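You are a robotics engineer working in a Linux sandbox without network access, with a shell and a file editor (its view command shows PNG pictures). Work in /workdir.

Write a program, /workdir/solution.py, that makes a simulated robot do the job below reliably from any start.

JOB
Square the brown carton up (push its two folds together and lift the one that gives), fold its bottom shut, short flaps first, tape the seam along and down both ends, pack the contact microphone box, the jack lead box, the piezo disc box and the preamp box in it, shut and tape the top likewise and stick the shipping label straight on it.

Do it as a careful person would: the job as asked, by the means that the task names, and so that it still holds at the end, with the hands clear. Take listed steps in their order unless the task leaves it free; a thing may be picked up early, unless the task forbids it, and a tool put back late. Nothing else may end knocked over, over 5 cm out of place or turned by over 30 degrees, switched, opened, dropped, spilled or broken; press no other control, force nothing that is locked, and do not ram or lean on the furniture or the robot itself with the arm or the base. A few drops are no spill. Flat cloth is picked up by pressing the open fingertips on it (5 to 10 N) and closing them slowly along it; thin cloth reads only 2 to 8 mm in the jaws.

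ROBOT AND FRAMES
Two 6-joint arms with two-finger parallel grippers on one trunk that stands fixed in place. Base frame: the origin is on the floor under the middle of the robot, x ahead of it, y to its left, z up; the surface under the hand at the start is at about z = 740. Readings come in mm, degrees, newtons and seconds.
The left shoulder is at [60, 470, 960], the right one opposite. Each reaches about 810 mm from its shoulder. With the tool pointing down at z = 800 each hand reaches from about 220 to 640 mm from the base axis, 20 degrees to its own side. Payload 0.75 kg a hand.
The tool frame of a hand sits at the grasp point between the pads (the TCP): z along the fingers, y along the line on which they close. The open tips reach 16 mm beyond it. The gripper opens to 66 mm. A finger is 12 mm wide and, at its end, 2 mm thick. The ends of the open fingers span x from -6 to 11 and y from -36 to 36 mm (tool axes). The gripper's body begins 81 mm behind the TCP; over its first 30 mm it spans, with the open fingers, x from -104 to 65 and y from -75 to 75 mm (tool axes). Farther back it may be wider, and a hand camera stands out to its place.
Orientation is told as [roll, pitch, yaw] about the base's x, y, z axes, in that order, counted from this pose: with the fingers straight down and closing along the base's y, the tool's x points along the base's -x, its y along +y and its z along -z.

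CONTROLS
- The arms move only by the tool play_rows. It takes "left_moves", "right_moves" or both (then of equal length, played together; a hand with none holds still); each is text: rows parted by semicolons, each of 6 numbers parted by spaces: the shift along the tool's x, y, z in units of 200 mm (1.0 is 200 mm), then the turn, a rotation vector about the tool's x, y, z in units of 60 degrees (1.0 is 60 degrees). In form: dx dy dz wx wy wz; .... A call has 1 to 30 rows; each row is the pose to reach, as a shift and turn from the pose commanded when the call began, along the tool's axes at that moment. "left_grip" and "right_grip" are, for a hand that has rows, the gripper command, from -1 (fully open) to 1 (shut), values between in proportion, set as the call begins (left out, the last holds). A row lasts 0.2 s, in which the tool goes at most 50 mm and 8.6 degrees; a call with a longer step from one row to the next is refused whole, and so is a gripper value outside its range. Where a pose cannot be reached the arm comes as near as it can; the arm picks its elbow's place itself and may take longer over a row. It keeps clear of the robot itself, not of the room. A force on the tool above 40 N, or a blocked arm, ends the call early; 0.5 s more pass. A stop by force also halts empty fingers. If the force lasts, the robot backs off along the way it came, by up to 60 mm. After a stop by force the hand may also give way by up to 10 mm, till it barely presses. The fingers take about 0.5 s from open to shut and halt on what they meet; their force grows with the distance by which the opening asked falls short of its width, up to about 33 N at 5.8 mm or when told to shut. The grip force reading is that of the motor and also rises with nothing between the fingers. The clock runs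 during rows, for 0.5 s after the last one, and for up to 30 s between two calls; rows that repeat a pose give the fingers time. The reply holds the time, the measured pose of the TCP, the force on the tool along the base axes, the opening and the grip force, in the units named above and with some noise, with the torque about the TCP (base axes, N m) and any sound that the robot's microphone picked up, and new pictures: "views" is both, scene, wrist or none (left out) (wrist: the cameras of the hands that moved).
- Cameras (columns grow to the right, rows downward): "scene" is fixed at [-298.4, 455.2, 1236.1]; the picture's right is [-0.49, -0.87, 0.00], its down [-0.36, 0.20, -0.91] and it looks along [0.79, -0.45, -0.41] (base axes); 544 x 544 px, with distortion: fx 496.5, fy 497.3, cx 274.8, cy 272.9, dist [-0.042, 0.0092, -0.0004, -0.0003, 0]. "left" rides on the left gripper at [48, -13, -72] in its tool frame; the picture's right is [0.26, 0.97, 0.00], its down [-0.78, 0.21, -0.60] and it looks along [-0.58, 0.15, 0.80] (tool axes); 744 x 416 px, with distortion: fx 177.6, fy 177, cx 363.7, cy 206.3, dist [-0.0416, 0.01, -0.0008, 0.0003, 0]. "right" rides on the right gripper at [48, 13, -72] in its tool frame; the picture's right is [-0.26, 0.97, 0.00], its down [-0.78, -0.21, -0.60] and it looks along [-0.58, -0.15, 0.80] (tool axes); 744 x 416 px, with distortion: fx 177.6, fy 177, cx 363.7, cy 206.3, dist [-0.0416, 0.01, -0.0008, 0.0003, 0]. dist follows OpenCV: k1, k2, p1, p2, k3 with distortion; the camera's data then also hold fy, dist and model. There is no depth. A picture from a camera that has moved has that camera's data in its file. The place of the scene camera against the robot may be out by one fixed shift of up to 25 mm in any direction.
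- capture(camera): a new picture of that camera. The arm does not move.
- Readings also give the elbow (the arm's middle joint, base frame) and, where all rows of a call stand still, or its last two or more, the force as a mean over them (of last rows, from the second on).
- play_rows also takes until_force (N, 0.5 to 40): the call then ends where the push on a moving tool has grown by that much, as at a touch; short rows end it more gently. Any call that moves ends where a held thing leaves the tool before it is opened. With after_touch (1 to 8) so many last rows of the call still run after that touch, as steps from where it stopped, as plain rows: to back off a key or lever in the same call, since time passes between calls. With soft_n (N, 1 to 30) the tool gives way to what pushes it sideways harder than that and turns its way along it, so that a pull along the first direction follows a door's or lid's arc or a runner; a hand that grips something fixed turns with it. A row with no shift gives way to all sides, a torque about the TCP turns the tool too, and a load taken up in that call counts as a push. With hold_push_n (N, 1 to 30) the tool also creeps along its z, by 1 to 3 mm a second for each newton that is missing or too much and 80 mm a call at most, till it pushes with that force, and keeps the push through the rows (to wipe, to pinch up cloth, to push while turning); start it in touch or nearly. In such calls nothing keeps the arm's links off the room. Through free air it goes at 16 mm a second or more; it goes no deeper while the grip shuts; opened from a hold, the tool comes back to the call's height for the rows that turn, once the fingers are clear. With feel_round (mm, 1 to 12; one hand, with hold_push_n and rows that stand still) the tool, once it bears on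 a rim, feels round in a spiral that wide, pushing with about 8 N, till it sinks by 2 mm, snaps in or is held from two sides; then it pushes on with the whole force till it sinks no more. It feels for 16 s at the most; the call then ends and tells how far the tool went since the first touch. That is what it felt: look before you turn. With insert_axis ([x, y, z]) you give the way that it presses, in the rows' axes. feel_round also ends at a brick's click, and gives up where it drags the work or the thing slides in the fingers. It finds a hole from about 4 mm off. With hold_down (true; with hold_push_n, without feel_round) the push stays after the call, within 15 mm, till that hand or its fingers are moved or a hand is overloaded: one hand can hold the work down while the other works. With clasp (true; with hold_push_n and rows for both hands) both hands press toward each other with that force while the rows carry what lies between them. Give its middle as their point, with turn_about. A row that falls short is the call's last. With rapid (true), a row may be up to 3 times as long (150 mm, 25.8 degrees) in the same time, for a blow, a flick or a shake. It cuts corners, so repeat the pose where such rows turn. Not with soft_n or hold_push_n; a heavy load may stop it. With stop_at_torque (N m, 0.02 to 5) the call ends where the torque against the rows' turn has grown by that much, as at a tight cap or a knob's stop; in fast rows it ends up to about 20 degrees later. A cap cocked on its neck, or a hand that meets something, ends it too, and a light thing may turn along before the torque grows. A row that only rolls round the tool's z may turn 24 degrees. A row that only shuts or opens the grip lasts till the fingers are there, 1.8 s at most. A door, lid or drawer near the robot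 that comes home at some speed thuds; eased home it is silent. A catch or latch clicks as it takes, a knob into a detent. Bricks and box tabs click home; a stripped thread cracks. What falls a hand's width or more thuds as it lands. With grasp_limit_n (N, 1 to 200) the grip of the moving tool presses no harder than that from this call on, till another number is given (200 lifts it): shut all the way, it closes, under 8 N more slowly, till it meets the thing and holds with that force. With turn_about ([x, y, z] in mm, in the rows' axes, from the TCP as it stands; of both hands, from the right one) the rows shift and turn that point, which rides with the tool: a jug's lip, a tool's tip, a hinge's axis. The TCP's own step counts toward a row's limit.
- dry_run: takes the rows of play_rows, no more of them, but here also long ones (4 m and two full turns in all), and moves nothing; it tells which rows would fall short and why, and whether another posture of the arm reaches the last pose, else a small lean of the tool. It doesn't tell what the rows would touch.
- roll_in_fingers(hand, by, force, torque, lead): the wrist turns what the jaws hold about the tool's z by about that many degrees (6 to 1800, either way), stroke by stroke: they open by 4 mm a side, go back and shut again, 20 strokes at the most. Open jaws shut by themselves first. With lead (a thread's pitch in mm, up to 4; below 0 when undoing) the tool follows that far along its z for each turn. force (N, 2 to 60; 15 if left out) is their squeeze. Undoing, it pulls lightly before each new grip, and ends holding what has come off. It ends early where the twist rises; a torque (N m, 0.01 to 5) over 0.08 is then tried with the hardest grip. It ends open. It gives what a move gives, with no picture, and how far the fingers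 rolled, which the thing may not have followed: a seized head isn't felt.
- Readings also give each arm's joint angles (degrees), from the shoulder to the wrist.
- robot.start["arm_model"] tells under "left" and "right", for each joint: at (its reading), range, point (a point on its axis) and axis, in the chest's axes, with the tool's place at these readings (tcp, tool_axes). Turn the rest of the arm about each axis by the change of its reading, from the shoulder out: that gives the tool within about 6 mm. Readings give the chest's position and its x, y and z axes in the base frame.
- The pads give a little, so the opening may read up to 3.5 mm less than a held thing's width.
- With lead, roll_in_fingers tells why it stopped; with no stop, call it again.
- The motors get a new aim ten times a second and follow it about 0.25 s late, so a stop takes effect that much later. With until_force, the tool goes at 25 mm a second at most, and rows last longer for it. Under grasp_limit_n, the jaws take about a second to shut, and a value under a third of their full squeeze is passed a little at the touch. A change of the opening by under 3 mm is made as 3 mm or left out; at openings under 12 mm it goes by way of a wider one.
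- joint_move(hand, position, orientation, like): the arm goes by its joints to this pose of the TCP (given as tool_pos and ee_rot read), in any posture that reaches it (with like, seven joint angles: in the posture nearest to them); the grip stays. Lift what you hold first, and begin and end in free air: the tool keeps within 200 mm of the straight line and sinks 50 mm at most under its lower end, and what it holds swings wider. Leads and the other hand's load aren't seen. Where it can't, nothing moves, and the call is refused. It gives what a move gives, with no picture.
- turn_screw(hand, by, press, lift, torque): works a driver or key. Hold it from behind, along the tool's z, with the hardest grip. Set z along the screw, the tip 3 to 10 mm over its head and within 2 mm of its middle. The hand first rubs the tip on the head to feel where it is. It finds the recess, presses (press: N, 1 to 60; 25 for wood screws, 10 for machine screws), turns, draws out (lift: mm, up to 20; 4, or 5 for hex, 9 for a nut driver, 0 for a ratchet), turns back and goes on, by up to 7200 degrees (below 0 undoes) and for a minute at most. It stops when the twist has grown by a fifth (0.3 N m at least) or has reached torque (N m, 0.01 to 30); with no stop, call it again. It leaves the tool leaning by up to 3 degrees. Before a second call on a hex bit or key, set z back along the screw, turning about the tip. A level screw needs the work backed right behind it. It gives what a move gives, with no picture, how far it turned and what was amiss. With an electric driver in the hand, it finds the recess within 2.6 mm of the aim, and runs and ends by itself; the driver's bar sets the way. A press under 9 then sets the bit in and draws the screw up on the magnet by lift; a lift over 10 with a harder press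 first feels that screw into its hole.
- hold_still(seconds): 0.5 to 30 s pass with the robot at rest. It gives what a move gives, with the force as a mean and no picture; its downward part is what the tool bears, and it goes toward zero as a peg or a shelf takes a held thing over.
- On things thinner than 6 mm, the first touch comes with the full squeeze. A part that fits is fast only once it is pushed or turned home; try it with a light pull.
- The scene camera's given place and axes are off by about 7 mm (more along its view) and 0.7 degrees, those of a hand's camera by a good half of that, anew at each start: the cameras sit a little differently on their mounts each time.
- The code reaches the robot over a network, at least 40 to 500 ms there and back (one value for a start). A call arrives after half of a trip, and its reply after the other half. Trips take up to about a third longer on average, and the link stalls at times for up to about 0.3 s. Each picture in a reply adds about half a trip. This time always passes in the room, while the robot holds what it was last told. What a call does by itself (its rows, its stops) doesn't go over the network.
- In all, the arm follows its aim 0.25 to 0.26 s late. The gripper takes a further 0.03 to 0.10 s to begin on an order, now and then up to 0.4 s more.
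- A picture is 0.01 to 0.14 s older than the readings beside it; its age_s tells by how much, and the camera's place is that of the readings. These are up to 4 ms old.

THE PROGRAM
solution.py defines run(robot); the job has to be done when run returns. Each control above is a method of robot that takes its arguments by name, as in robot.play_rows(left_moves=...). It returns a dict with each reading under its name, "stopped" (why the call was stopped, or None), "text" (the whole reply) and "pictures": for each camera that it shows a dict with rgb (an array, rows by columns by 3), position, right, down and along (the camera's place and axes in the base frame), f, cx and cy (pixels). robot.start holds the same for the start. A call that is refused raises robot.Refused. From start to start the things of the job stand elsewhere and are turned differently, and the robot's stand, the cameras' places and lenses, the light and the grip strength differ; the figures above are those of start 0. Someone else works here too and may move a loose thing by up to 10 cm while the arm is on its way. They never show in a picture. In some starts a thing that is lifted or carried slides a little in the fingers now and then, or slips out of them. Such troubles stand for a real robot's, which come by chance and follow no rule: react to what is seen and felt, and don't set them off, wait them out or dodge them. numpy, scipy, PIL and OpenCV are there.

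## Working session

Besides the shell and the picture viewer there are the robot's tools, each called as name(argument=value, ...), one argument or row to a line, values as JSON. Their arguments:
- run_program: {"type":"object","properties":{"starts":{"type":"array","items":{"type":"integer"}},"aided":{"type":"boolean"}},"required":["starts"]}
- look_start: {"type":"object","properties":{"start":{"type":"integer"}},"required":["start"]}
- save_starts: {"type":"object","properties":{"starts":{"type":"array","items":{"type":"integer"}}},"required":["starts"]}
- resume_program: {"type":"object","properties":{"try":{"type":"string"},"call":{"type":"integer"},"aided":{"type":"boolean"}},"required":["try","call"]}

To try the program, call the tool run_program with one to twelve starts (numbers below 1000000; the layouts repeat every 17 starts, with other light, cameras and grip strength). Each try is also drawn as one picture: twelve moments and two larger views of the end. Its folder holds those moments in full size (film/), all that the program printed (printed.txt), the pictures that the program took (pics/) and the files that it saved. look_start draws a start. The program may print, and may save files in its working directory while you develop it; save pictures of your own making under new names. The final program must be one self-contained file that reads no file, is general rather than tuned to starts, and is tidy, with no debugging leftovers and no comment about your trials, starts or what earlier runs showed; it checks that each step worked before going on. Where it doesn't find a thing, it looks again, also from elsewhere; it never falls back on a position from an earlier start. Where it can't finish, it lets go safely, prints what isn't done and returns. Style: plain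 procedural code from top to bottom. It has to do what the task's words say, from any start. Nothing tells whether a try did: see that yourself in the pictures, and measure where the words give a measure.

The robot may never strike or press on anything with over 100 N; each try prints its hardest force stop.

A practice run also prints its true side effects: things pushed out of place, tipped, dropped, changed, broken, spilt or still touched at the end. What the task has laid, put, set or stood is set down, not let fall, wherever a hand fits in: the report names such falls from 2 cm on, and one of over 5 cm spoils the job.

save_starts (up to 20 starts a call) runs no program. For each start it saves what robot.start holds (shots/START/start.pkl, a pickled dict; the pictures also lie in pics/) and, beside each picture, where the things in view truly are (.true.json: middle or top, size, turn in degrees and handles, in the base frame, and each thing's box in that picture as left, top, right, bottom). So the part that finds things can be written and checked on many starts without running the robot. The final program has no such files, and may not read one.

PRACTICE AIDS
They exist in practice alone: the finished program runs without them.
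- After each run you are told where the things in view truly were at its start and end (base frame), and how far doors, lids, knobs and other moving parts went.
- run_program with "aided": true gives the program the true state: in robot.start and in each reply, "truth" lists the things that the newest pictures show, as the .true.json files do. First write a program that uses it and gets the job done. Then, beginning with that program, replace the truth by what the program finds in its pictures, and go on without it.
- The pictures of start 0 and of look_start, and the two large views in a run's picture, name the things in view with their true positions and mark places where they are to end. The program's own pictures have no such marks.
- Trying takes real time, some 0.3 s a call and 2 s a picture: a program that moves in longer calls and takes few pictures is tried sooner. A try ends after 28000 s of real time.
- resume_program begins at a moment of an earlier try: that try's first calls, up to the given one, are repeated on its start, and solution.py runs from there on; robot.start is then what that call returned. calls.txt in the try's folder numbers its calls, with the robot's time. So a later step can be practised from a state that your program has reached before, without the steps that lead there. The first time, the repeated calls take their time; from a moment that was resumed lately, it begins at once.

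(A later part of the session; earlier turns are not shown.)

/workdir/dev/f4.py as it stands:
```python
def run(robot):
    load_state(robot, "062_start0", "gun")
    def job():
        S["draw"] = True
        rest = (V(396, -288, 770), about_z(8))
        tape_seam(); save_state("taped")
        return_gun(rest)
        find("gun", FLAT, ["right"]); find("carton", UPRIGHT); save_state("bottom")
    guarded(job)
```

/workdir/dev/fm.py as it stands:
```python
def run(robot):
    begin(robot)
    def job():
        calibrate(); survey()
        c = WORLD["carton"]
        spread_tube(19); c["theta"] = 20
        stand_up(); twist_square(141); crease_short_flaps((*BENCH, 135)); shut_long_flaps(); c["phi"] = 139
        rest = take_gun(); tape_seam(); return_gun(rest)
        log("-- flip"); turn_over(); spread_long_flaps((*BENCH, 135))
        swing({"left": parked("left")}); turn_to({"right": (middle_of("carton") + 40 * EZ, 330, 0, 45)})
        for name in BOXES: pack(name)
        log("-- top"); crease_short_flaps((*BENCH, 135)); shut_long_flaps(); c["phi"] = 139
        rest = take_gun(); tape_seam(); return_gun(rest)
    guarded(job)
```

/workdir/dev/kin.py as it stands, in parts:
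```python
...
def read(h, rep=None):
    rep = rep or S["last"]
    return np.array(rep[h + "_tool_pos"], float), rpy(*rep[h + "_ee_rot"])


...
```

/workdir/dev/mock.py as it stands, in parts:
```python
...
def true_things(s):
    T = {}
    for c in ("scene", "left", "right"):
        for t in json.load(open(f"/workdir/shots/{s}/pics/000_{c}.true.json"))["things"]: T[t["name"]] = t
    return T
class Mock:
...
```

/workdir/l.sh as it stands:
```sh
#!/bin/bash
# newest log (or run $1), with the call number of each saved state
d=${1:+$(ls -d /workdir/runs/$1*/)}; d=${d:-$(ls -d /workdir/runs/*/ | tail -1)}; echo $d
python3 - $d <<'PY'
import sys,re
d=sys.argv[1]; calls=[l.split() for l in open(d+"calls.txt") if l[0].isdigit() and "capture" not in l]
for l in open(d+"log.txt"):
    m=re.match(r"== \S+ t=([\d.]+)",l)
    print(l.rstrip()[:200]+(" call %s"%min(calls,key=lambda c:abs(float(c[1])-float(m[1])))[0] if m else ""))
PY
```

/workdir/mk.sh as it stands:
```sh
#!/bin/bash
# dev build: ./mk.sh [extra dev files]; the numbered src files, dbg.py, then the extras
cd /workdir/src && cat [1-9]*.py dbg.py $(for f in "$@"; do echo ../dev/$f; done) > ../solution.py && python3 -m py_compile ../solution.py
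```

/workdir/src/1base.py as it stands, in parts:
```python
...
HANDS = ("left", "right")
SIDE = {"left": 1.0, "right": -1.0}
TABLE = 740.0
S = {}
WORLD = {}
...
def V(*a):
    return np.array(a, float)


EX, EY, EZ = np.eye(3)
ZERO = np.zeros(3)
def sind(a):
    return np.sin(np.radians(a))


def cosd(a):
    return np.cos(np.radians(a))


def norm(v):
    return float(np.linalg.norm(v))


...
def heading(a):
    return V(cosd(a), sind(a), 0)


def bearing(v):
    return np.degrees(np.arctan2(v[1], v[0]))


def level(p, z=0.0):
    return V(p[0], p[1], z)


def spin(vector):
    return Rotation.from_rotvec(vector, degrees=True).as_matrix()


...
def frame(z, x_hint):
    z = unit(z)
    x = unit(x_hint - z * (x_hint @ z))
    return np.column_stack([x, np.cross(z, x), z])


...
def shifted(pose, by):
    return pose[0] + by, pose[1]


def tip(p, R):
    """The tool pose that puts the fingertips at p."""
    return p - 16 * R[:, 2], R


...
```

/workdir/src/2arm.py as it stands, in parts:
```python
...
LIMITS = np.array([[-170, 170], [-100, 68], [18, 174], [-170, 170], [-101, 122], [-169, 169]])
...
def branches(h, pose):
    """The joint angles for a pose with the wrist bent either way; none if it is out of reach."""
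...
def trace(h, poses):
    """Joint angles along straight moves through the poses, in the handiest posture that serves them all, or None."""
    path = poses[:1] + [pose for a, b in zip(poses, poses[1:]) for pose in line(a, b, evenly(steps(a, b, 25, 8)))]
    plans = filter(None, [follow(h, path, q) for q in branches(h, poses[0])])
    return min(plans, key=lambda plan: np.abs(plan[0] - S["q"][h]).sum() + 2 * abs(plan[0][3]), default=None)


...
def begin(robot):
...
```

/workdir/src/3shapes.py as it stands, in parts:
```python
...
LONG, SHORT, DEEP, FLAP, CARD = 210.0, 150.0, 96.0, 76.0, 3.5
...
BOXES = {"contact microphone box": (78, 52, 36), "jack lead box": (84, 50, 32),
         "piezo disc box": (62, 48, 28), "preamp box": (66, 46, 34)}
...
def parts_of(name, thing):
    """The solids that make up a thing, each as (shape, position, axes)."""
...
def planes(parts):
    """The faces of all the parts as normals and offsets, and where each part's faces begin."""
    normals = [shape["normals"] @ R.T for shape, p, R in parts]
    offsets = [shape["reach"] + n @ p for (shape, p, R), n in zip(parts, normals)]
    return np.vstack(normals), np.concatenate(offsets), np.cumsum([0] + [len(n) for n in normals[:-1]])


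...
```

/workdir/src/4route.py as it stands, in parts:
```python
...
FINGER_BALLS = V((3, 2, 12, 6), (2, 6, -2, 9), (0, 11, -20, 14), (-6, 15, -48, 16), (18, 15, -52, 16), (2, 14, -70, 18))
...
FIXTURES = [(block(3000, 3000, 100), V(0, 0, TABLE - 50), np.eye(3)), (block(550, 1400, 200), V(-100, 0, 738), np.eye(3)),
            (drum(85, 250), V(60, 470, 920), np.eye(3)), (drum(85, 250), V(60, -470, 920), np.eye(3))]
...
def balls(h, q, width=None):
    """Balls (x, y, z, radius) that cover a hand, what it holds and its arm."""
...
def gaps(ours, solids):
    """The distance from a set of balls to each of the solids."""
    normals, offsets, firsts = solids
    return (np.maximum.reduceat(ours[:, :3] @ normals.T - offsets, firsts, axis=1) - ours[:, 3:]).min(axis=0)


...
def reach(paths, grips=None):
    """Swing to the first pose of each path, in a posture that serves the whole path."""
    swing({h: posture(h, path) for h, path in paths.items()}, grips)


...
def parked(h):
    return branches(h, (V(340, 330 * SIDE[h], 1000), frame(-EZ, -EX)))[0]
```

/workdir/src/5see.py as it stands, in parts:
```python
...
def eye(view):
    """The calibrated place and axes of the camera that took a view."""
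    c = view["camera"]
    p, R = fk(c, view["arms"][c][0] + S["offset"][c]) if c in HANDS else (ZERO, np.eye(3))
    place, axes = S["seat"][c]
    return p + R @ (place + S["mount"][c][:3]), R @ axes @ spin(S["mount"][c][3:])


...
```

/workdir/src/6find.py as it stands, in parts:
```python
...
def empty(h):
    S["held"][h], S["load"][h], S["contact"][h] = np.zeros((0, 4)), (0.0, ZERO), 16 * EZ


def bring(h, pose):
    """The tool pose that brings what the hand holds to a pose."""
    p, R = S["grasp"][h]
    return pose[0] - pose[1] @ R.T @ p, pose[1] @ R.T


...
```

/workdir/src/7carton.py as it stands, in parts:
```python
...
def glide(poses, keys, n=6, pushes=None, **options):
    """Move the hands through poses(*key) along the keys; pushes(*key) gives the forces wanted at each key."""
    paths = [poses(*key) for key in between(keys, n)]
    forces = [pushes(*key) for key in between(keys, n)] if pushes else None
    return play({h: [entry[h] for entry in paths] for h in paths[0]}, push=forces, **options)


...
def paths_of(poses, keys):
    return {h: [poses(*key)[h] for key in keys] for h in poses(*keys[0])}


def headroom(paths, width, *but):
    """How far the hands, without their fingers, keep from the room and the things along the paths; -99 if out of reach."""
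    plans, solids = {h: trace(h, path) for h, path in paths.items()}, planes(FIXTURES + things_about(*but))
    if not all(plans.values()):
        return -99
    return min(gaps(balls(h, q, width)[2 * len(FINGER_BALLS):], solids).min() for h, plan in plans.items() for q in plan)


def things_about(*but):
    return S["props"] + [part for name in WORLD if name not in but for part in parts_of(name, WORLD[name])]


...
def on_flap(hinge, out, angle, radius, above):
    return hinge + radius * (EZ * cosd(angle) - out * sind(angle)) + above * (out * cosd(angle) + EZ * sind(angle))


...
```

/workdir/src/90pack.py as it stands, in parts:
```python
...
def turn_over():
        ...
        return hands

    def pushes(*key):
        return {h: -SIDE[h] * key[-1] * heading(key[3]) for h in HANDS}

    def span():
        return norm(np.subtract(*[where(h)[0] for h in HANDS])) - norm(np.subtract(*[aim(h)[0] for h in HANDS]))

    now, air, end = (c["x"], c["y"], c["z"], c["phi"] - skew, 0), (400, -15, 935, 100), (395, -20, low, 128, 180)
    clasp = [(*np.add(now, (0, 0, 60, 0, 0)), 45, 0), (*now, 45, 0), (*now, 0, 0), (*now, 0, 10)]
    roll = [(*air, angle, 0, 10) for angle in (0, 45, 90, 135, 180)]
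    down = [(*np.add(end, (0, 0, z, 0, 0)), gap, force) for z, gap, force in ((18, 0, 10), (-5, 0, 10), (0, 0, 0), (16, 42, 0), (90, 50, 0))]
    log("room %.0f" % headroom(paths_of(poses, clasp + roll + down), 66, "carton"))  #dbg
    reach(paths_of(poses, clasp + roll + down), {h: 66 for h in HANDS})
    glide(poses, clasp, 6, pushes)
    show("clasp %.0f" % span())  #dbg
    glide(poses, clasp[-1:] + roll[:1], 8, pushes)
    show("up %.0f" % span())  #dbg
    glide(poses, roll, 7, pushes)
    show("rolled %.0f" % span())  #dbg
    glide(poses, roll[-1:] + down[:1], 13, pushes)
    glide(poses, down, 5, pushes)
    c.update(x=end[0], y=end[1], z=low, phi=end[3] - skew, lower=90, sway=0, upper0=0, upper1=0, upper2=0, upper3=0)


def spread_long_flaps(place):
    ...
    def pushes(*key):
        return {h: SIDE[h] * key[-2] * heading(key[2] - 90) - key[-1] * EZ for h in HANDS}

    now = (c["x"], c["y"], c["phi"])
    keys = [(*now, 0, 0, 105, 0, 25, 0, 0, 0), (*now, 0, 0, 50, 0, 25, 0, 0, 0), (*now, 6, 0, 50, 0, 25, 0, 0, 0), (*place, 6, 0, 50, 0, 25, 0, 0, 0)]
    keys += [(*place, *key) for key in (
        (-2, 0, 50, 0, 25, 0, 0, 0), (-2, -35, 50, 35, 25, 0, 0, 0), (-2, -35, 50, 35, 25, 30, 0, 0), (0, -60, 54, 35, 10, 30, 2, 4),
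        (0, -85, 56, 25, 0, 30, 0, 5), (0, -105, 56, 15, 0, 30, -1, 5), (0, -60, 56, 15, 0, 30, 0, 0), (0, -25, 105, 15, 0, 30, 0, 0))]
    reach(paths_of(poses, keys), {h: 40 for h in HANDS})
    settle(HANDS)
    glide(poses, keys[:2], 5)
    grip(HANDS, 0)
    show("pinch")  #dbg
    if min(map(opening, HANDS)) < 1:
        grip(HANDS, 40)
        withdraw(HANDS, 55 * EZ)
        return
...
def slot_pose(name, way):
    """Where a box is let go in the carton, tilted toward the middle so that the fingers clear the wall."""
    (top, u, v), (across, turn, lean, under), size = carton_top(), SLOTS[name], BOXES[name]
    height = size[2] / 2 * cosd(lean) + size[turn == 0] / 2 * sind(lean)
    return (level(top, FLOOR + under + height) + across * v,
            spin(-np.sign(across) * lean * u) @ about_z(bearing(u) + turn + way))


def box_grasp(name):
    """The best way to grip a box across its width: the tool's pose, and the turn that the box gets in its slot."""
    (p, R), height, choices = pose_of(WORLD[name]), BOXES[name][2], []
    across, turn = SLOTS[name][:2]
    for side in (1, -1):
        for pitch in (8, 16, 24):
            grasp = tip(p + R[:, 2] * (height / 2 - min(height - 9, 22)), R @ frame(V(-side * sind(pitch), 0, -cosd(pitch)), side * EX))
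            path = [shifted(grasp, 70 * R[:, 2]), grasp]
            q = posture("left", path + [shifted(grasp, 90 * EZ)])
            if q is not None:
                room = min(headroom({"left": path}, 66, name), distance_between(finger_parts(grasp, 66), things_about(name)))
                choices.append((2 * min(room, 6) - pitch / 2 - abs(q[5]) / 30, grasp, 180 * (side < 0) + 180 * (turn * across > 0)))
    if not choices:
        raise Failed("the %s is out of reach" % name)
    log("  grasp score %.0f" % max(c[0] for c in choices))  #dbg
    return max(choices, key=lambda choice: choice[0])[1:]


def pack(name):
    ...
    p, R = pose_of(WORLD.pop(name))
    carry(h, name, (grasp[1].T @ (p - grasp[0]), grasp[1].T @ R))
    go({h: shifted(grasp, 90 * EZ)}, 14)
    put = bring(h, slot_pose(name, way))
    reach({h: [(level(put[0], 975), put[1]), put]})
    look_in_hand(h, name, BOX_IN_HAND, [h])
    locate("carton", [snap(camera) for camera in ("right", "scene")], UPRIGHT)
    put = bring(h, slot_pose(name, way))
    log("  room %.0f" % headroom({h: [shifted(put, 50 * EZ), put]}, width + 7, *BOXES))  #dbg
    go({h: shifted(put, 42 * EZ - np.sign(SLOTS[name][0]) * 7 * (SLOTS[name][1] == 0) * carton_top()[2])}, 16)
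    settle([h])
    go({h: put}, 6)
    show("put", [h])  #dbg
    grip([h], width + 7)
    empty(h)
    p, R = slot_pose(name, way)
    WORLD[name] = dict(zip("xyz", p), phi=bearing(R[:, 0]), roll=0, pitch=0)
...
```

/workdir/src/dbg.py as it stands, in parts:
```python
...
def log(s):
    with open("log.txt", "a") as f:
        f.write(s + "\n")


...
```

```bash
cd /workdir && cat > /tmp/t1.py <<'EOF'
import sys; sys.argv=['x']
exec(open('/workdir/dev/mock.py').read().split('if __name__')[0])
robot=Mock(0); begin(robot)
corner = V(LONG / 2 + CARD, SHORT / 2 + CARD); skew, low = bearing(corner), TABLE + (CARD + DEEP) / 2
def poses(x, y, z, diagonal, roll, gap, force, P=32):
    T, pitch, hands = spin(roll * heading(diagonal)), P * cosd(roll), {}
    for h in HANDS:
        out, up = SIDE[h] * T @ heading(diagonal + skew - 45), T @ EZ
        edge = V(x, y, z) - 16 * up + SIDE[h] * norm(corner) * heading(diagonal)
        hands[h] = tip(edge + out * (gap - 33 + 6 * abs(sind(pitch))), frame(-out * cosd(pitch) - up * sind(pitch), up))
    return hands
def sp(x, y, phi, lift, angle, radius, lean, along, width, *forces):
    hands = {}
    for h in HANDS:
        u, out = SIDE[h] * heading(phi), SIDE[h] * heading(phi - 90)
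        hinge = V(x, y, 790 + DEEP / 2 + lift) + (SHORT + CARD) / 2 * out + along * u
        up, side = EZ * cosd(lean) + out * sind(lean), out * cosd(lean) - EZ * sind(lean)
        hands[h] = tip(on_flap(hinge, out, angle, radius, -min(width, 2)) + width / 2 * side, frame(-up * cosd(20) - u * sind(20), u))
    return hands
def margin(poses,keys,w):
    P=paths_of(poses,keys); out=[]
    for h in HANDS:
        pl=trace(h,P[h])
        if pl is None: out.append(None); continue
        pl=np.array(pl); out.append(np.minimum(pl-LIMITS[:,0],LIMITS[:,1]-pl).min(axis=0).round().astype(int).tolist()+[int(np.abs(pl[:,4]).min())])
    return out, round(headroom(P,w))
for x,y in ((385,-25),(395,-20)):
  for D in (106,112,118,124):
    now, air, end = (385,-25,864,139-skew, 0), (400, -15, 935, 100), (x, y, low, D, 180)
    clasp = [(*np.add(now, (0, 0, 60, 0, 0)), 45, 0), (*now, 45, 0), (*now, 0, 0), (*now, 0, 10)]
    roll = [(*air, angle, 0, 10) for angle in range(0,181,15)]
    down = [(*np.add(end, (0, 0, z, 0, 0)), gap, force) for z, gap, force in ((18, 0, 10), (-5, 0, 10), (0, 0, 0), (16, 42, 0), (70, 46, 0))]
    print(x,D,margin(poses,clasp+roll+down,66))
    now=(x,y,D-skew); place=(385,-25,135)
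    keys = [(*now, 0, 0, 105, 0, 25, 0, 0, 0), (*now, 0, 0, 50, 0, 25, 0, 0, 0), (*now, 6, 0, 50, 0, 25, 0, 0, 0), (*place, 6, 0, 50, 0, 25, 0, 0, 0)]
    keys += [(*place, *key) for key in (
        (-2, 0, 50, 0, 25, 0, 0, 0), (-2, -35, 50, 35, 25, 0, 0, 0), (-2, -35, 50, 35, 25, 30, 0, 0), (0, -60, 54, 35, 10, 30, 2, 4),
        (0, -85, 56, 25, 0, 30, 0, 5), (0, -105, 56, 15, 0, 30, -1, 5), (0, -60, 56, 15, 0, 30, 0, 0), (0, -25, 105, 15, 0, 30, 0, 0))]
    print('      ',margin(sp,keys,30))
EOF
python3 /tmp/t1.py
```

```text
385 106 ([[124, 35, 37, 71, 17, 27, 22], [145, 23, 59, 49, 22, 36, 53]], 18)
       ([None, [110, 41, 42, 96, 51, 6, 20]], -99)
385 112 ([[119, 35, 35, 71, 17, 27, 22], [145, 19, 59, 46, 17, 36, 53]], 18)
       ([None, [112, 41, 42, 96, 51, 6, 20]], -99)
385 118 ([[113, 35, 34, 71, 17, 27, 22], [145, 14, 49, 43, 10, 36, 53]], 17)
       ([None, [113, 41, 42, 96, 51, 6, 20]], -99)
385 124 ([[106, 35, 35, 71, 17, 27, 20], [145, 7, 33, 41, 1, 36, 53]], 9)
       ([[120, 17, 12, 125, 37, 119, 48], [115, 41, 42, 96, 51, 6, 20]], 18)
395 106 ([[124, 35, 38, 71, 17, 27, 22], [145, 22, 59, 49, 22, 36, 53]], 18)
       ([None, [111, 41, 42, 96, 51, 6, 20]], -99)
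395 112 ([[121, 35, 35, 71, 17, 27, 22], [145, 17, 58, 46, 16, 36, 53]], 18)
       ([None, [112, 41, 42, 96, 51, 6, 20]], -99)
395 118 ([[116, 35, 34, 71, 17, 27, 22], [145, 12, 44, 44, 8, 36, 53]], 18)
       ([None, [114, 41, 42, 96, 51, 6, 20]], -99)
395 124 ([[108, 35, 35, 71, 17, 27, 20], None], -99)
       ([[120, 14, 7, 125, 35, 118, 48], [116, 41, 42, 96, 51, 6, 20]], 18)
```

```bash
cd /workdir && python3 - <<'EOF'
s=open('/tmp/t1.py').read()
s=s[:s.index('for x,y in')]+'''
for x,y in ((385,-25),(380,-10),(380,5)):
  for D in (112,118):
    now, air, end = (385,-25,864,139-skew, 0), (400, -15, 935, 100), (x, y, low, D, 180)
    clasp = [(*np.add(now, (0, 0, 60, 0, 0)), 45, 0), (*now, 45, 0), (*now, 0, 0), (*now, 0, 10)]
    roll = [(*air, angle, 0, 10) for angle in range(0,181,15)]
    down = [(*np.add(end, (0, 0, z, 0, 0)), gap, force) for z, gap, force in ((18, 0, 10), (-5, 0, 10), (0, 0, 0), (16, 42, 0), (70, 46, 0))]
    print(x,y,D,margin(poses,clasp+roll+down,66))
    for A in (25,50):
        now=(x,y,D-skew); place=(385,-25,135)
        keys = [(*now, 0, 0, 105, 0, A, 0, 0, 0), (*now, 0, 0, 50, 0, A, 0, 0, 0), (*now, 6, 0, 50, 0, A, 0, 0, 0), (*place, 6, 0, 50, 0, A, 0, 0, 0)]
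        keys += [(*place, *key) for key in (
            (-2, 0, 50, 0, A, 0, 0, 0), (-2, -35, 50, 35, A, 0, 0, 0), (-2, -35, 50, 35, A, 30, 0, 0), (0, -60, 54, 35, 10, 30, 2, 4),
            (0, -85, 56, 25, 0, 30, 0, 5), (0, -105, 56, 15, 0, 30, -1, 5), (0, -60, 56, 15, 0, 30, 0, 0), (0, -25, 105, 15, 0, 30, 0, 0))]
        print('      ',A,margin(sp,keys,30))
for k in keys: print(k, branches("right",sp(*k)["right"])[0].round())
'''
open('/tmp/t1.py','w').write(s)
EOF
python3 /tmp/t1.py
```

```text
385 -25 112 ([[119, 35, 35, 71, 17, 27, 22], [145, 19, 59, 46, 17, 36, 53]], 18)
       25 ([None, [112, 41, 42, 96, 51, 6, 20]], -99)
       50 ([None, [113, 41, 42, 96, 49, 6, 20]], -99)
385 -25 118 ([[113, 35, 34, 71, 17, 27, 22], [145, 14, 49, 43, 10, 36, 53]], 17)
       25 ([None, [113, 41, 42, 96, 51, 6, 20]], -99)
       50 ([[120, 17, 13, 123, 36, 111, 46], [115, 41, 42, 96, 49, 6, 20]], 18)
380 -10 112 ([[120, 35, 32, 71, 17, 27, 22], [145, 19, 59, 47, 18, 36, 53]], 18)
       25 ([None, [110, 41, 42, 96, 51, 6, 20]], -99)
       50 ([[120, 17, 12, 123, 33, 104, 46], [111, 41, 42, 96, 49, 6, 20]], 18)
380 -10 118 ([[114, 35, 31, 71, 17, 27, 22], [145, 14, 49, 44, 11, 36, 53]], 17)
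       25 ([[120, 17, 13, 125, 36, 112, 48], [112, 41, 42, 96, 51, 6, 20]], 18)
       50 ([[120, 23, 25, 123, 40, 109, 46], [113, 41, 42, 96, 49, 6, 20]], 18)
380 5 112 ([[122, 35, 29, 71, 17, 27, 22], [144, 18, 59, 47, 19, 36, 53]], 18)
       25 ([[120, 16, 10, 125, 32, 106, 48], [109, 41, 42, 96, 51, 6, 20]], 18)
       50 ([[120, 21, 21, 123, 37, 102, 46], [110, 41, 42, 96, 49, 6, 20]], 18)
380 5 118 ([[116, 35, 28, 71, 17, 27, 22], [144, 13, 47, 45, 11, 36, 53]], 17)
       25 ([[120, 22, 22, 125, 39, 110, 48], [111, 41, 42, 96, 51, 6, 20]], 18)
       50 ([[120, 25, 31, 123, 43, 107, 46], [112, 41, 42, 96, 49, 6, 20]], 18)
(380, 5, np.float64(82.11417505479122), 0, 0, 105, 0, 50, 0, 0, 0) [ 58.  16.  91.  10.  55. -28.]
(380, 5, np.float64(82.11417505479122), 0, 0, 50, 0, 50, 0, 0, 0) [ 58.  20.  96.  11.  46. -31.]
(380, 5, np.float64(82.11417505479122), 6, 0, 50, 0, 50, 0, 0, 0) [ 58.  19.  96.  11.  47. -30.]
(385, -25, 135, 6, 0, 50, 0, 50, 0, 0, 0) [  40.   27.   84.   21.   73. -102.]
(385, -25, 135, -2, 0, 50, 0, 50, 0, 0, 0) [  40.   27.   84.   21.   71. -102.]
(385, -25, 135, -2, -35, 50, 35, 50, 0, 0, 0) [  38.    9.  124.   61.   28. -154.]
(385, -25, 135, -2, -35, 50, 35, 50, 30, 0, 0) [  38.    8.  127.   64.   27. -158.]
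(385, -25, 135, 0, -60, 54, 35, 10, 30, 2, 4) [  45.    7.  132.   74.   21. -163.]
(385, -25, 135, 0, -85, 56, 25, 0, 30, 0, 5) [  47.   10.  128.   51.   25. -136.]
(385, -25, 135, 0, -105, 56, 15, 0, 30, -1, 5) [  47.   15.  121.   37.   34. -120.]
(385, -25, 135, 0, -60, 56, 15, 0, 30, 0, 0) [  47.   11.  117.   31.   41. -112.]
(385, -25, 135, 0, -25, 105, 15, 0, 30, 0, 0) [  47.    5.  110.   25.   52. -104.]
```

```bash
cd /workdir && cat > /tmp/t2.py <<'EOF'
import sys; sys.argv=['x']
exec(open('/workdir/dev/mock.py').read().split('if __name__')[0])
for s in range(17):
    T=true_things(s)
    if s==0: print([(k,v['size']) for k,v in T.items() if 'carton' not in k])
    X, Y = T["brown carton front top flap"]["centre"][:2]; X -= 86
    print(s,round(X),round(Y-75),' '.join('%s(%d,%d,%d;%d,%d)'%(k[:4],*v['centre'],v['yaw'],v['tilt']) for k,v in T.items() if any(w in k for w in ('box','board','gun'))))
EOF
python3 /tmp/t2.py
```

```text
[('contact microphone box', [52.0, 78.0, 36.0]), ('jack lead box', [50.0, 84.0, 32.0]), ('piezo disc box', [48.0, 62.0, 28.0]), ('preamp box', [46.0, 66.0, 34.0]), ('shipping label', [76.0, 114.0, 0.0])]
0 425 10 cont(418,416,767;76,0) jack(453,251,764;-176,11) piez(603,314,762;47,13) prea(312,270,766;41,0)
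1 475 -40 cont(589,403,766;26,10) jack(510,260,765;84,0) piez(629,251,760;-130,9) prea(358,365,766;18,0) orde(466,313,744;-99,0)
2 475 10 cont(626,345,767;122,0) jack(378,418,765;158,0) piez(503,290,763;-22,0) prea(370,242,762;78,12) orde(503,354,744;-93,0) red (498,-258,769;6,0)
3 425 10 cont(596,409,767;-77,0) jack(487,449,765;-171,0) piez(566,288,763;-48,0) prea(464,299,766;98,0) orde(464,355,744;-84,0)
4 425 10 cont(535,446,767;92,0) jack(384,455,765;76,0) piez(552,274,763;-151,0) prea(358,351,766;-29,0) orde(426,363,744;-93,0)
5 425 10 cont(535,412,767;-105,0) jack(349,453,763;117,11) piez(431,240,762;-80,17) prea(400,323,766;-79,0) orde(439,347,744;-88,0)
6 425 10 cont(520,455,763;92,10) jack(394,381,765;175,0) piez(557,289,763;-170,0) prea(310,347,766;160,0) orde(452,339,744;-96,0)
7 475 -40 cont(598,330,767;-19,0) jack(465,425,763;-5,9) piez(575,224,761;105,18) prea(399,298,766;124,0) orde(490,316,744;-77,0)
8 425 10 cont(528,354,767;68,0) jack(383,460,765;69,0) piez(608,440,759;90,10) prea(375,281,766;-155,0) orde(443,350,744;-103,0)
9 425 10 cont(522,292,767;2,0) jack(392,330,765;94,0) piez(564,463,759;-120,9) prea(292,337,766;13,0) orde(433,352,744;-97,0)
10 425 -90 cont(393,276,767;-123,0) jack(429,400,762;-75,8) piez(526,189,763;155,0) prea(357,180,765;8,12) orde(432,271,744;-106,0)
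11 425 -90 cont(569,289,767;34,0) jack(399,316,765;-99,0) piez(532,164,763;10,0) prea(399,230,766;-67,0) orde(452,249,744;-81,0)
12 425 -40 cont(587,382,766;121,10) jack(401,325,765;145,0) piez(305,426,761;-165,12) prea(280,212,763;18,19) orde(433,324,744;-86,0)
13 425 10 cont(609,285,767;5,0) jack(379,378,765;148,0) piez(323,247,763;35,0) prea(450,279,766;130,0) orde(464,328,744;-88,0)
14 425 10 cont(599,438,765;136,9) jack(570,285,765;-16,0) piez(475,304,763;5,0) prea(481,421,766;64,0) orde(444,350,744;-85,0)
15 425 10 cont(559,308,767;-7,0) jack(363,453,762;-107,9) piez(308,236,762;-81,15) prea(477,384,766;-85,0) orde(456,337,744;-85,0)
16 475 -40 cont(512,381,767;-77,0) jack(381,328,765;-28,0) piez(637,232,761;45,11) prea(499,203,764;88,14) orde(502,316,744;-78,0)
```

```bash
cd /workdir && python3 - <<'EOF'
p='src/90pack.py'; s=open(p).read()
s=s.replace("(395, -20, low, 128, 180)","(380, -12, low, 118, 180)").replace("for angle in (0, 45, 90, 135, 180)]","for angle in range(0, 181, 15)]").replace("(90, 50, 0))]","(70, 46, 0))]").replace("glide(poses, roll, 7, pushes)","glide(poses, roll, 2, pushes)")
a=s.index("    keys = [(*now, 0, 0, 105"); b=s.index("    reach(paths_of(poses, keys), {h: 40")
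s=s[:a]+'''    keys = [(*now, 0, 0, 105, 0, 45, 0, 0, 0), (*now, 0, 0, 50, 0, 45, 0, 0, 0), (*now, 6, 0, 50, 0, 45, 0, 0, 0), (*place, 6, 0, 50, 0, 45, 0, 0, 0)]
    keys += [(*place, *key) for key in (
        (-2, 0, 50, 0, 45, 0, 0, 0), (-2, -30, 50, 30, 45, 0, 0, 0), (-2, -30, 50, 30, 45, 30, 0, 0), (0, -38, 52, 28, 15, 30, 0, 1), (0, -60, 54, 28, 0, 30, 2, 4),
        (0, -85, 56, 25, 0, 30, 0, 5), (0, -105, 56, 15, 0, 30, -1, 5), (0, -60, 56, 15, 0, 30, 0, 0), (0, -25, 105, 15, 0, 30, 0, 0))]
'''+s[b:]
open(p,'w').write(s)
EOF
./mk.sh fm.py; python3 dev/mock.py 0 2 10 5 16 12 7 11; grep -v "read\|t=\|grasp \[" /tmp/mock/log.txt | tr '\n' ';' | sed 's/####/\n##/g; s/  */ /g; s/grasp score/g/g'
```

```text
mock 0 ok: 119 calls, t=322, cpu 2.1
mock 2 ok: 122 calls, t=328, cpu 2.2
mock 10 ok: 120 calls, t=325, cpu 2.1
mock 5 ok: 119 calls, t=323, cpu 2.2
mock 16 ok: 120 calls, t=325, cpu 2.5
mock 12 ok: 120 calls, t=327, cpu 2.3
mock 7 ok: 121 calls, t=332, cpu 2.5
mock 11 ok: 121 calls, t=328, cpu 2.6

## 0;lane -36 room 12;room 19;room 22;room 45;-- flip;room -8; g 8; g 8; room -20;Traceback (most recent call last): | Failed: the left arm cannot reach [399. -8. 975.];
## 2;lane -24 room 12;room 19;room 22;room 45;-- flip;room 1; g 6; g 6; room -20;Traceback (most recent call last): | Failed: the left arm cannot reach [399. -8. 975.];
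## 10;lane -6 room 4;room 19;room 22;room 45;-- flip;room 16; g 8; g 8; room -20;Traceback (most recent call last): | Failed: the left arm cannot reach [399. -8. 975.];
## 5;lane -36 room -4;room 19;room 22;room 45;-- flip;room -8; g 8; g 8; room -20;Traceback (most recent call last): | Failed: the left arm cannot reach [399. -8. 975.];
## 16;lane -36 room 3;room 19;room 22;room 45;-- flip;room 13; g 7; g 7; room -20;Traceback (most recent call last): | Failed: the left arm cannot reach [399. -8. 975.];
## 12;lane -30 room 11;room 18;room 22;room 45;-- flip;room 5; g 6; g 6; room -20;Traceback (most recent call last): | Failed: the left arm cannot reach [399. -8. 975.];
## 7;lane -30 room 11;room 19;room 22;room 45;-- flip;room 13; g 5; g 5; room -20;Traceback (most recent call last): | Failed: the left arm cannot reach [399. -8. 975.];
## 11;lane -30 room 11;room 19;room 22;room 45;-- flip;room 16; g 7; g 7; room -20;Traceback (most recent call last): | Failed: the left arm cannot reach [399. -8. 975.];
```

```bash
cd /workdir && cat >> src/dbg.py <<'EOF'


def why(paths, width, *but):
    names = ["table", "slab", "baseL", "baseR"] + ["prop%d" % i for i in range(len(S["props"]))]
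    names += ["%s%d" % (n[:6], i) for n in WORLD if n not in but for i in range(len(parts_of(n, WORLD[n])))]
    solids, out = planes(FIXTURES + things_about(*but)), []
    for h, path in paths.items():
        plan = trace(h, path)
        if not plan:
            out.append("%s unreachable" % h); continue
        g, k, b = min((gaps(balls(h, q, width)[i:i + 1], solids).min(), k, i) for k, q in enumerate(plan) for i in range(2 * len(FINGER_BALLS), len(balls(h, q, width))))
        ball = balls(h, plan[k], width)[b:b + 1]
        out.append("%s %.0f %s step %d/%d ball %d at %s" % (h[0], g, names[gaps(ball, solids).argmin()], k, len(plan), b - 2 * len(FINGER_BALLS), ball[0, :3].round().astype(int).tolist()))
    log("  room " + " | ".join(out))
EOF
python3 - <<'EOF'
p='/workdir/src/90pack.py'; s=open(p).read()
s=s.replace('''log("room %.0f" % headroom(paths_of(poses, clasp + roll + down), 66, "carton"))  #dbg''','''why(paths_of(poses, clasp + roll + down), 66, "carton")  #dbg''')
s=s.replace('''log("  room %.0f" % headroom({h: [shifted(put, 50 * EZ), put]}, width + 7, *BOXES))  #dbg''','''held = S["held"][h]; empty(h); why({h: [shifted(put, 50 * EZ), put]}, width + 7, *BOXES); S["held"][h] = held  #dbg''')
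s=s.replace("975","940")
open(p,'w').write(s)
EOF
./mk.sh fm.py; python3 dev/mock.py 0 2 5; grep -v "read\|t=\|grasp \[" /tmp/mock/log.txt | sed 's/grasp score/g/g' | grep -v "^room\|^  g"
```

```text
mock 0 ok: 144 calls, t=375, cpu 2.9
mock 2 ok: 144 calls, t=385, cpu 3.1
mock 5 ok: 141 calls, t=375, cpu 2.9
#### 0
lane -36 room 12
-- flip
  room l 17 slab step 51/55 ball 0 at [208, 158, 881] | r -8 gun0 step 40/47 ball 11 at [475, -194, 807]
  room l 2 carton6 step 2/3 ball 0 at [341, -47, 860]
  room l 3 carton0 step 2/3 ball 4 at [407, 19, 856]
Traceback (most recent call last): | Failed: an arm has no posture for the next step
#### 2
lane -24 room 12
-- flip
  room l 17 slab step 51/55 ball 0 at [208, 158, 881] | r 1 gun0 step 40/47 ball 11 at [475, -194, 807]
  room l 2 carton6 step 2/3 ball 0 at [341, -47, 860]
  room l 3 carton0 step 2/3 ball 4 at [407, 19, 856]
Traceback (most recent call last): | Failed: an arm has no posture for the next step
#### 5
lane -36 room -4
-- flip
  room l 17 slab step 51/55 ball 0 at [208, 158, 881] | r -8 gun0 step 40/47 ball 11 at [475, -194, 807]
  room l 2 carton6 step 2/3 ball 0 at [341, -47, 860]
  room l 3 carton0 step 2/3 ball 4 at [407, 19, 856]
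Traceback (most recent call last): | Failed: an arm has no posture for the next step
```

```bash
cd /workdir && cat > /tmp/t3.py <<'EOF'
import sys; sys.argv=['x']
exec(open('/workdir/dev/mock.py').read().split('if __name__')[0])
robot=Mock(0); begin(robot)
WORLD["carton"]=dict(x=385,y=-25,z=790,phi=135,theta=88,tilt=90,lower=90,sway=0,upper0=-50,upper1=0,upper2=-50,upper3=0)
h="left"
for name in BOXES:
  height=BOXES[name][2]
  for pitch in (8,16,24):
    for way in (0,180):
        p,R=ZERO,np.eye(3)
        grasp = tip(p + R[:, 2] * (height / 2 - min(height - 9, 22)), R @ frame(V(-sind(pitch), 0, -cosd(pitch)), EX))
        S["grasp"][h]=(grasp[1].T @ (p - grasp[0]), grasp[1].T @ R)
        put=bring(h,slot_pose(name,way))
        path=[(level(put[0],940),put[1]),put]
        pl=trace(h,path)
        S["q"][h]=parked(h)
        open('log.txt','w').close()
        why({h:[shifted(put,50*EZ),put]},BOXES[name][1]+7,*BOXES)
        print(name[:6],pitch,way,'x',put[1][:,0].round(1),'z',put[1][:,2].round(2),None if not pl else pl[0].round().astype(int).tolist(),open('log.txt').read().strip())
EOF
python3 /tmp/t3.py
```

```text
contac 8 0 x [-0.7  0.7 -0.1] z [ 0.28  0.08 -0.96] [59, 50, 35, -16, 90, 12] room l 2 carton6 step 2/3 ball 0 at [341, -47, 860]
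contac 8 180 x [ 0.7 -0.7 -0.1] z [ 0.08  0.28 -0.96] None room left unreachable
contac 16 0 x [-0.6  0.7 -0.3] z [ 0.37 -0.02 -0.93] [60, 40, 55, -19, 74, 16] room l 3 carton6 step 2/3 ball 0 at [331, -36, 857]
contac 16 180 x [ 0.7 -0.6 -0.3] z [-0.02  0.37 -0.93] None room left unreachable
contac 24 0 x [-0.6  0.7 -0.4] z [ 0.45 -0.12 -0.88] [60, 34, 68, -23, 60, 20] room l -6 carton4 step 2/3 ball 9 at [326, 23, 932]
contac 24 180 x [ 0.7 -0.6 -0.4] z [-0.12  0.45 -0.88] None room left unreachable
jack l 8 0 x [-0.7  0.7 -0.1] z [-0.08 -0.28 -0.96] [55, 47, 42, 13, 81, 11] room l 3 carton0 step 2/3 ball 4 at [407, 19, 856]
jack l 8 180 x [ 0.7 -0.7 -0.1] z [-0.28 -0.08 -0.96] None room left unreachable
jack l 16 0 x [-0.7  0.6 -0.3] z [ 0.02 -0.37 -0.93] [56, 38, 58, 12, 65, 10] room l 4 carton0 step 2/3 ball 4 at [395, 29, 853]
jack l 16 180 x [ 0.6 -0.7 -0.3] z [-0.37  0.02 -0.93] None room left unreachable
jack l 24 0 x [-0.7  0.6 -0.4] z [ 0.12 -0.45 -0.88] [57, 32, 70, 11, 51, 10] room l -7 carton4 step 2/3 ball 9 at [337, 34, 928]
jack l 24 180 x [ 0.6 -0.7 -0.4] z [-0.45  0.12 -0.88] None room left unreachable
piezo  8 0 x [-0.7 -0.7 -0.2] z [ 0.13  0.13 -0.98] None room l 22 carton4 step 1/3 ball 4 at [356, 25, 929]
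piezo  8 180 x [ 0.7  0.7 -0.1] z [-0.06 -0.06 -1.  ] None room l -3 carton1 step 2/3 ball 11 at [441, 49, 878]
piezo  16 0 x [-0.7 -0.7 -0.3] z [ 0.23  0.23 -0.95] None room left unreachable
piezo  16 180 x [ 0.7  0.7 -0.2] z [-0.16 -0.16 -0.97] None room l -17 carton1 step 2/3 ball 11 at [449, 57, 869]
piezo  24 0 x [-0.6 -0.6 -0.5] z [ 0.32  0.32 -0.89] None room left unreachable
piezo  24 180 x [ 0.7  0.7 -0.4] z [-0.25 -0.25 -0.93] [46, 57, 22, 21, 100, -86] room l -17 carton1 step 2/3 ball 11 at [455, 64, 859]
preamp 8 0 x [-0.7 -0.7 -0.1] z [ 0.06  0.06 -1.  ] None room left unreachable
preamp 8 180 x [ 0.7  0.7 -0.2] z [-0.13 -0.13 -0.98] None room l 22 carton10 step 0/3 ball 4 at [414, -75, 953]
preamp 16 0 x [-0.7 -0.7 -0.2] z [ 0.16  0.16 -0.97] None room left unreachable
preamp 16 180 x [ 0.7  0.7 -0.3] z [-0.23 -0.23 -0.95] None room l 15 carton0 step 2/3 ball 11 at [403, 11, 861]
preamp 24 0 x [-0.7 -0.7 -0.4] z [ 0.25  0.25 -0.93] None room left unreachable
preamp 24 180 x [ 0.6  0.6 -0.5] z [-0.32 -0.32 -0.89] [51, 59, 21, 27, 97, -80] room l 5 carton1 step 2/3 ball 11 at [409, 17, 850]
```

```bash
cd /workdir && ./mk.sh f4.py && echo ok
```

```text
ok
```

resume_program(
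  try="062_start0",
  call=99,
  aided=true,
)

```text
start 0: the program ran to its end; ended at 302 s after 57 calls; force stops 2, the hardest at 40 N; side effects: pk gun is still touched; pk gun does not stay where it was left; picture: runs/064_start0/film.png
truly, at the start (base frame, mm): brown carton middle [424.0, 85.0, 742.0], turned -90.0 degrees; contact microphone box middle [418.0, 416.0, 767.0], turned 76.0 degrees; brown carton inside top [382.0, 85.0, 818.0], turned -90.0 degrees; jack lead box middle [453.0, 251.0, 764.0], turned -176.0 degrees; piezo disc box middle [603.0, 314.0, 762.0], turned 47.0 degrees; preamp box middle [312.0, 270.0, 766.0], turned 41.0 degrees; shipping label middle [427.0, -441.0, 815.0], turned -84.0 degrees; brown carton back bottom flap middle [338.0, -65.0, 751.0], turned to 0.0 degrees (shut 90.0, open 0.0); brown carton back wall middle [425.0, -65.0, 751.0], turned to 178.0 degrees (shut 90.0, open 0.0); brown carton right bottom flap middle [342.0, -95.0, 744.0], turned to -0.0 degrees (shut 90.0, open 0.0); brown carton front bottom flap middle [338.0, 85.0, 742.0], turned to 0.0 degrees (shut 90.0, open 0.0); brown carton left bottom flap middle [342.0, 115.0, 748.0], turned to 0.0 degrees (shut 90.0, open 0.0); brown carton back top flap middle [511.0, -65.0, 751.0], turned to 0.0 degrees (shut 90.0, open 0.0); brown carton left wall middle [424.0, 115.0, 748.0], turned to 2.0 degrees (shut 90.0, open 0.0); brown carton front top flap middle [511.0, 85.0, 742.0], turned to 0.0 degrees (shut 90.0, open 0.0); brown carton left top flap middle [507.0, 115.0, 748.0], turned to 0.0 degrees (shut 90.0, open 0.0)
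truly, at the end (base frame, mm): brown carton middle [311.0, 91.0, 864.0], turned -72.0 degrees; contact microphone box middle [418.0, 416.0, 767.0], turned 76.0 degrees; jack lead box middle [455.0, 249.0, 764.0], turned -168.0 degrees; piezo disc box middle [603.0, 314.0, 762.0], turned 47.0 degrees; preamp box middle [312.0, 270.0, 766.0], turned 41.0 degrees; shipping label middle [427.0, -441.0, 815.0], turned -84.0 degrees; red tape gun middle [231.0, 86.0, 900.0], turned -61.0 degrees; brown carton back bottom flap middle [430.0, 122.0, 935.0], turned to 53.3 degrees (shut 90.0, open 0.0); brown carton right bottom flap middle [408.0, 47.0, 909.0], turned to 88.8 degrees (shut 90.0, open 0.0); brown carton front bottom flap middle [338.0, 100.0, 937.0], turned to 48.4 degrees (shut 90.0, open 0.0); brown carton right wall middle [418.0, 10.0, 864.0], turned to 87.4 degrees (shut 90.0, open 0.0); brown carton back wall middle [460.0, 132.0, 864.0], turned to 92.6 degrees (shut 90.0, open 0.0); brown carton left bottom flap middle [363.0, 177.0, 909.0], turned to 88.7 degrees (shut 90.0, open 0.0); brown carton left wall middle [353.0, 213.0, 864.0], turned to 87.4 degrees (shut 90.0, open 0.0); brown carton front top flap middle [312.0, 92.0, 778.0], turned to 1.0 degrees (shut 90.0, open 0.0); brown carton left top flap middle [353.0, 214.0, 782.0], turned to -1.2 degrees (shut 90.0, open 0.0)
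truly, parts that move: brown carton back bottom flap turns from 90 (shut) to 0 (open) degrees: 0 at the start, 0 to 90.4 on the way, 53.3 at the end; brown carton back wall turns from 90 (shut) to 0 (open) degrees: 178 at the start, 87.6 to 178 on the way, 92.6 at the end; brown carton right bottom flap turns from 90 (shut) to 0 (open) degrees: -0 at the start, -0 to 96.7 on the way, 88.8 at the end; brown carton front bottom flap turns from 90 (shut) to 0 (open) degrees: 0 at the start, 0 to 90.3 on the way, 48.4 at the end; brown carton left bottom flap turns from 90 (shut) to 0 (open) degrees: 0 at the start, 0 to 90.6 on the way, 88.7 at the end; brown carton back top flap turns from 90 (shut) to 0 (open) degrees: 0 at the start, 0 to 3.4 on the way, 1.2 at the end; brown carton left wall turns from 90 (shut) to 0 (open) degrees: 2 at the start, 2 to 92.4 on the way, 87.4 at the end; brown carton front top flap turns from 90 (shut) to 0 (open) degrees: 0 at the start, 0 to 4.8 on the way, 1 at the end
```

```bash
cd /workdir && ./l.sh
```

```text
/workdir/runs/064_start0/
  see#2 gun 0.78 [1,-0,0] phi 0 tilt 88 || err [-2, -2, 0] yaw 36 tilt 88
grasp [ 2.5  0.3 -1.1] [157.1  32.9 103.3]
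  see#4 carton 0.92 [389,-27,863] phi 139 th 90 92/92/88/92 || [389,-24,864] yaw -41 tilt 90 phi 139 th 92 b 90/90/90/? t 3/-1/?/?
  -142 -52 -40 read [-143,0,-51] F [0,0,0] w 21.8 true [-146,5,-51] lean -39 tip -1 c [2,1]
  -130 -52 -40 read [-130,-1,-56] F [-9,11,-7] w 21.8 true [-131,3,-57] lean -40 tip -0 c [2,1]
  -120 -52 -40 read [-116,-2,-52] F [-14,10,-6] w 21.9 true [-120,3,-54] lean -39 tip -1 c [2,1]
  -120 -30 -40 read [-115,-1,-28] F [-7,4,-11] w 21.9 true [-119,4,-31] lean -39 tip -1 c [2,1] r
  -120  -8 -37 read [-114,1,-5] F [-7,5,-9] w 21.9 true [-120,7,-6] lean -36 tip -1 c [2,1]
  -118   8 -33 read [-109,2,12] F [-4,4,-7] w 21.9 true [-113,7,9] lean -33 tip -0 c [2,1]
  -106  14 -28 read [-114,-2,1] F [-10,12,-3] w 21.9 true [-119,3,-2] lean -25 tip -0 c [2,1]
   -85  14 -22 read [-113,-9,-12] F [-11,11,-4] w 21.9 true [-120,-4,-15] lean -16 tip 0 c [2,1] r
   -58  14 -17 read [-96,-11,-25] F [-12,12,-3] w 23.3 true [-119,-5,-32] lean -3 tip 0 c [2,1] r
   -30  14 -15 read [-75,-11,-36] F [-15,13,-3] w 26.1 true [-120,-9,-45] lean 6 tip 2 c [2,1] r
behind t=276.4 | l [421,34,928] off [3,-2,3] F [5,-3,21] w 65.9
  see#6 carton 0.05 [393,-24,863] phi 140 th 90 92/92/88/92 || [384,97,864] yaw -68 tilt 90 phi 112 th 87 b 90/90/51/91 t ?/-1/1/?
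     5  14 -12 read [17,-18,-43] F [-7,5,-6] w 22.2 true [5,-30,-50] lean -7 tip 7 c [75,137]
    40  14  -5 read [60,-26,-53] F [-5,-1,-9] w 22.8 true [40,-53,-56] lean 0 tip 13 c [79,154] snap
    72  14  12 read [134,-38,-63] F [-4,-9,-6] w 21.8 true [123,-77,-58] lean 10 tip 18 c [79,156]
  see#8 carton 0.10 [384,-30,863] phi 140 th 90 92/92/88/92 || [384,111,864] yaw -73 tilt 90 phi 107 th 87 b 90/90/49/97 t ?/-1/1/?
    96  14  30 read [132,-33,-85] F [-7,-8,-4] w 21.8 true [124,-70,-77] lean 30 tip 17 c [79,156]
   118   8  45 read [123,-25,-98] F [-9,-8,-3] w 21.8 true [117,-61,-91] lean 49 tip 16 c [79,156]
   120 -12  55 read [108,-19,-116] F [-9,-9,-2] w 21.8 true [103,-55,-105] lean 61 tip 14 c [79,156]
   120 -32  60 read [100,-6,-92] F [-9,-9,-3] w 21.8 true [96,-44,-83] lean 66 tip 10 c [79,156]
   120 -52  60 read [99,-2,-82] F [1,2,-4] w 21.8 true [97,-40,-77] lean 64 tip 7 c [79,156]
   !! 297.1 stops so far: 1, the hardest at 40 N / stopped in row 4 (right hand): the force on the tool passed its limit at 40 N (the readings are from after the stop); the commanded pose is now the m
   150 -42  35 read [100,-10,-101] F [-8,-7,-2] w 21.8 true [99,-50,-96] lean 60 tip 8 c [79,156]
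   !! 298.6 stops so far: 2, the hardest at 40 N / stopped in row 3 (right hand): the force on the tool passed its limit at 40 N (the readings are from after the stop); the commanded pose is now the m
   150  39  15 read [113,-16,-125] F [-2,-3,-2] w 21.8 true [112,-54,-119] lean 55 tip 11 c [78,156]
   !! 300.9 stops so far: 2, the hardest at 40 N
== taped t=300.9 call 155
return_gun(rest) | reach({"right": [shifted(down, 90 * EZ), down]}) | swing({h: posture(h, path) for h, path in paths.items()}, grips) | raise Failed("there is no free way for the arms") | <run_path>.
```

```bash
cd /workdir && ./l.sh 063 | cut -c1-130; ls runs/063_start0/ runs/064_start0/pics | head -60 | tr '\n' ' '
```

```text
/workdir/runs/063_start0/
  see#2 gun 0.60 [3,0,-2] phi 1 tilt 89 || err [-1, 2, -2] yaw 37 tilt 88
grasp [ 2.4 -0.3  1.8] [153.6  32.1 111.5]
  -142 -52 -40 read [-144,0,-51] F [1,1,0] w 21.8 true [-145,-5,-49] lean -40 tip 2 c [2,3]
  -130 -52 -40 read [-130,-1,-56] F [-10,12,-6] w 21.8 true [-131,-6,-53] lean -41 tip 1 c [2,3]
  -120 -52 -40 read [-116,-3,-53] F [-12,11,-8] w 21.8 true [-121,-6,-53] lean -39 tip 1 c [2,3]
  -120 -30 -40 read [-114,0,-28] F [-6,3,-11] w 21.9 true [-120,-3,-31] lean -38 tip 0 c [2,3] r
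  -120  -8 -37 read [-115,1,-5] F [-7,3,-8] w 21.9 true [-121,-3,-8] lean -36 tip 1 c [2,3]
  -116  10 -33 read [-99,4,15] F [-3,4,-8] w 21.9 true [-104,1,14] lean -33 tip 2 c [2,3]
  -104  14 -28 read [-96,2,13] F [-7,12,-1] w 21.9 true [-100,-2,13] lean -28 tip 2 c [2,3]
   -85  14 -22 read [-76,-1,10] F [-6,10,2] w 21.8 true [-75,-3,14] lean -24 tip 1 c [2,3] r
   -58  14 -17 read [-55,-1,10] F [-4,9,4] w 21.8 true [-54,-3,13] lean -18 tip 1 c [2,3] r
   -30  14 -15 read [-27,-1,9] F [-4,9,4] w 21.8 true [-26,-2,13] lean -16 tip 0 c [2,3] r
behind t=275.7 | l [419,32,930] off [0,-3,5] F [5,-3,24] w 65.8
     5  14 -12 read [6,0,9] F [-3,4,4] w 21.8 true [8,-2,13] lean -13 tip 1 c [3,5] r
    40  14  -5 read [45,-3,10] F [-1,-1,-2] w 21.8 true [48,-5,15] lean -7 tip 1 c [2,6] r
    75  14  12 read [80,2,11] F [-3,-7,2] w 21.8 true [84,-1,14] lean 10 tip 0 c [3,8] r
   100  14  32 read [112,2,7] F [-5,-7,-7] w 21.8 true [117,-1,6] lean 29 tip -0 c [2,9] r
   118   8  46 read [117,1,3] F [-10,-11,-7] w 21.8 true [121,-1,4] lean 44 tip -0 c [2,9]
   120 -12  55 read [116,1,-16] F [-8,-10,-5] w 21.9 true [122,-2,-20] lean 51 tip -1 c [2,9]
   120 -32  60 read [115,0,-33] F [-7,-11,-4] w 21.9 true [121,-2,-37] lean 57 tip -0 c [2,9] r
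   120 -52  60 read [114,0,-47] F [5,1,0] w 22.0 true [121,-3,-52] lean 58 tip 0 c [2,9]
   120 -52  50 read [111,-1,-51] F [17,12,-6] w 22.2 true [122,-3,-58] lean 47 tip -0 c [2,9]
   120 -52  42 read [112,-1,-51] F [16,11,-6] w 22.2 true [123,-2,-55] lean 38 tip -0 c [2,9] snap
   156 -42  42 read [143,6,-36] F [-11,-11,-7] w 22.2 true [155,5,-40] lean 38 tip -1 c [2,9]
0, course[-1][2], 0, 0), (wall + 45, lid + 40, course[-1][2], 0, 0)], ZERO) | glide(poses, [course[-1], key], n, lambda *key: {"ri
runs/063_start0/: calls.txt film film.png log.txt pics printed.txt see_002_gun.jpg servo.jsonl shots.pkl solution.py  runs/064_start0/pics: 138_right.json 138_right.png 139_scene.json 139_scene.png 140_scene.json 140_scene.png 141_left.json 141_left.png 143_scene.json 143_scene.png 145_scene.json 145_scene.png 147_scene.json 147_scene.png 149_scene.json 149_scene.png 151_scene.json 151_scene.png 153_scene.json 153_scene.png 155_scene.json 155_scene.png 157_scene.json 157_scene.png 159_scene.json 159_scene.png 161_scene.json 161_scene.png 166_scene.json 166_scene.png 167_left.json 167_left.png 169_scene.json 169_scene.png 171_scene.json 171_scene.png 173_scene.json 173_scene.png 174_scene.json 174_scene.png 175_left.json 175_left.png 177_scene.json 177_scene.png 179_scene.json 179_scene.png 181_scene.json 
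```

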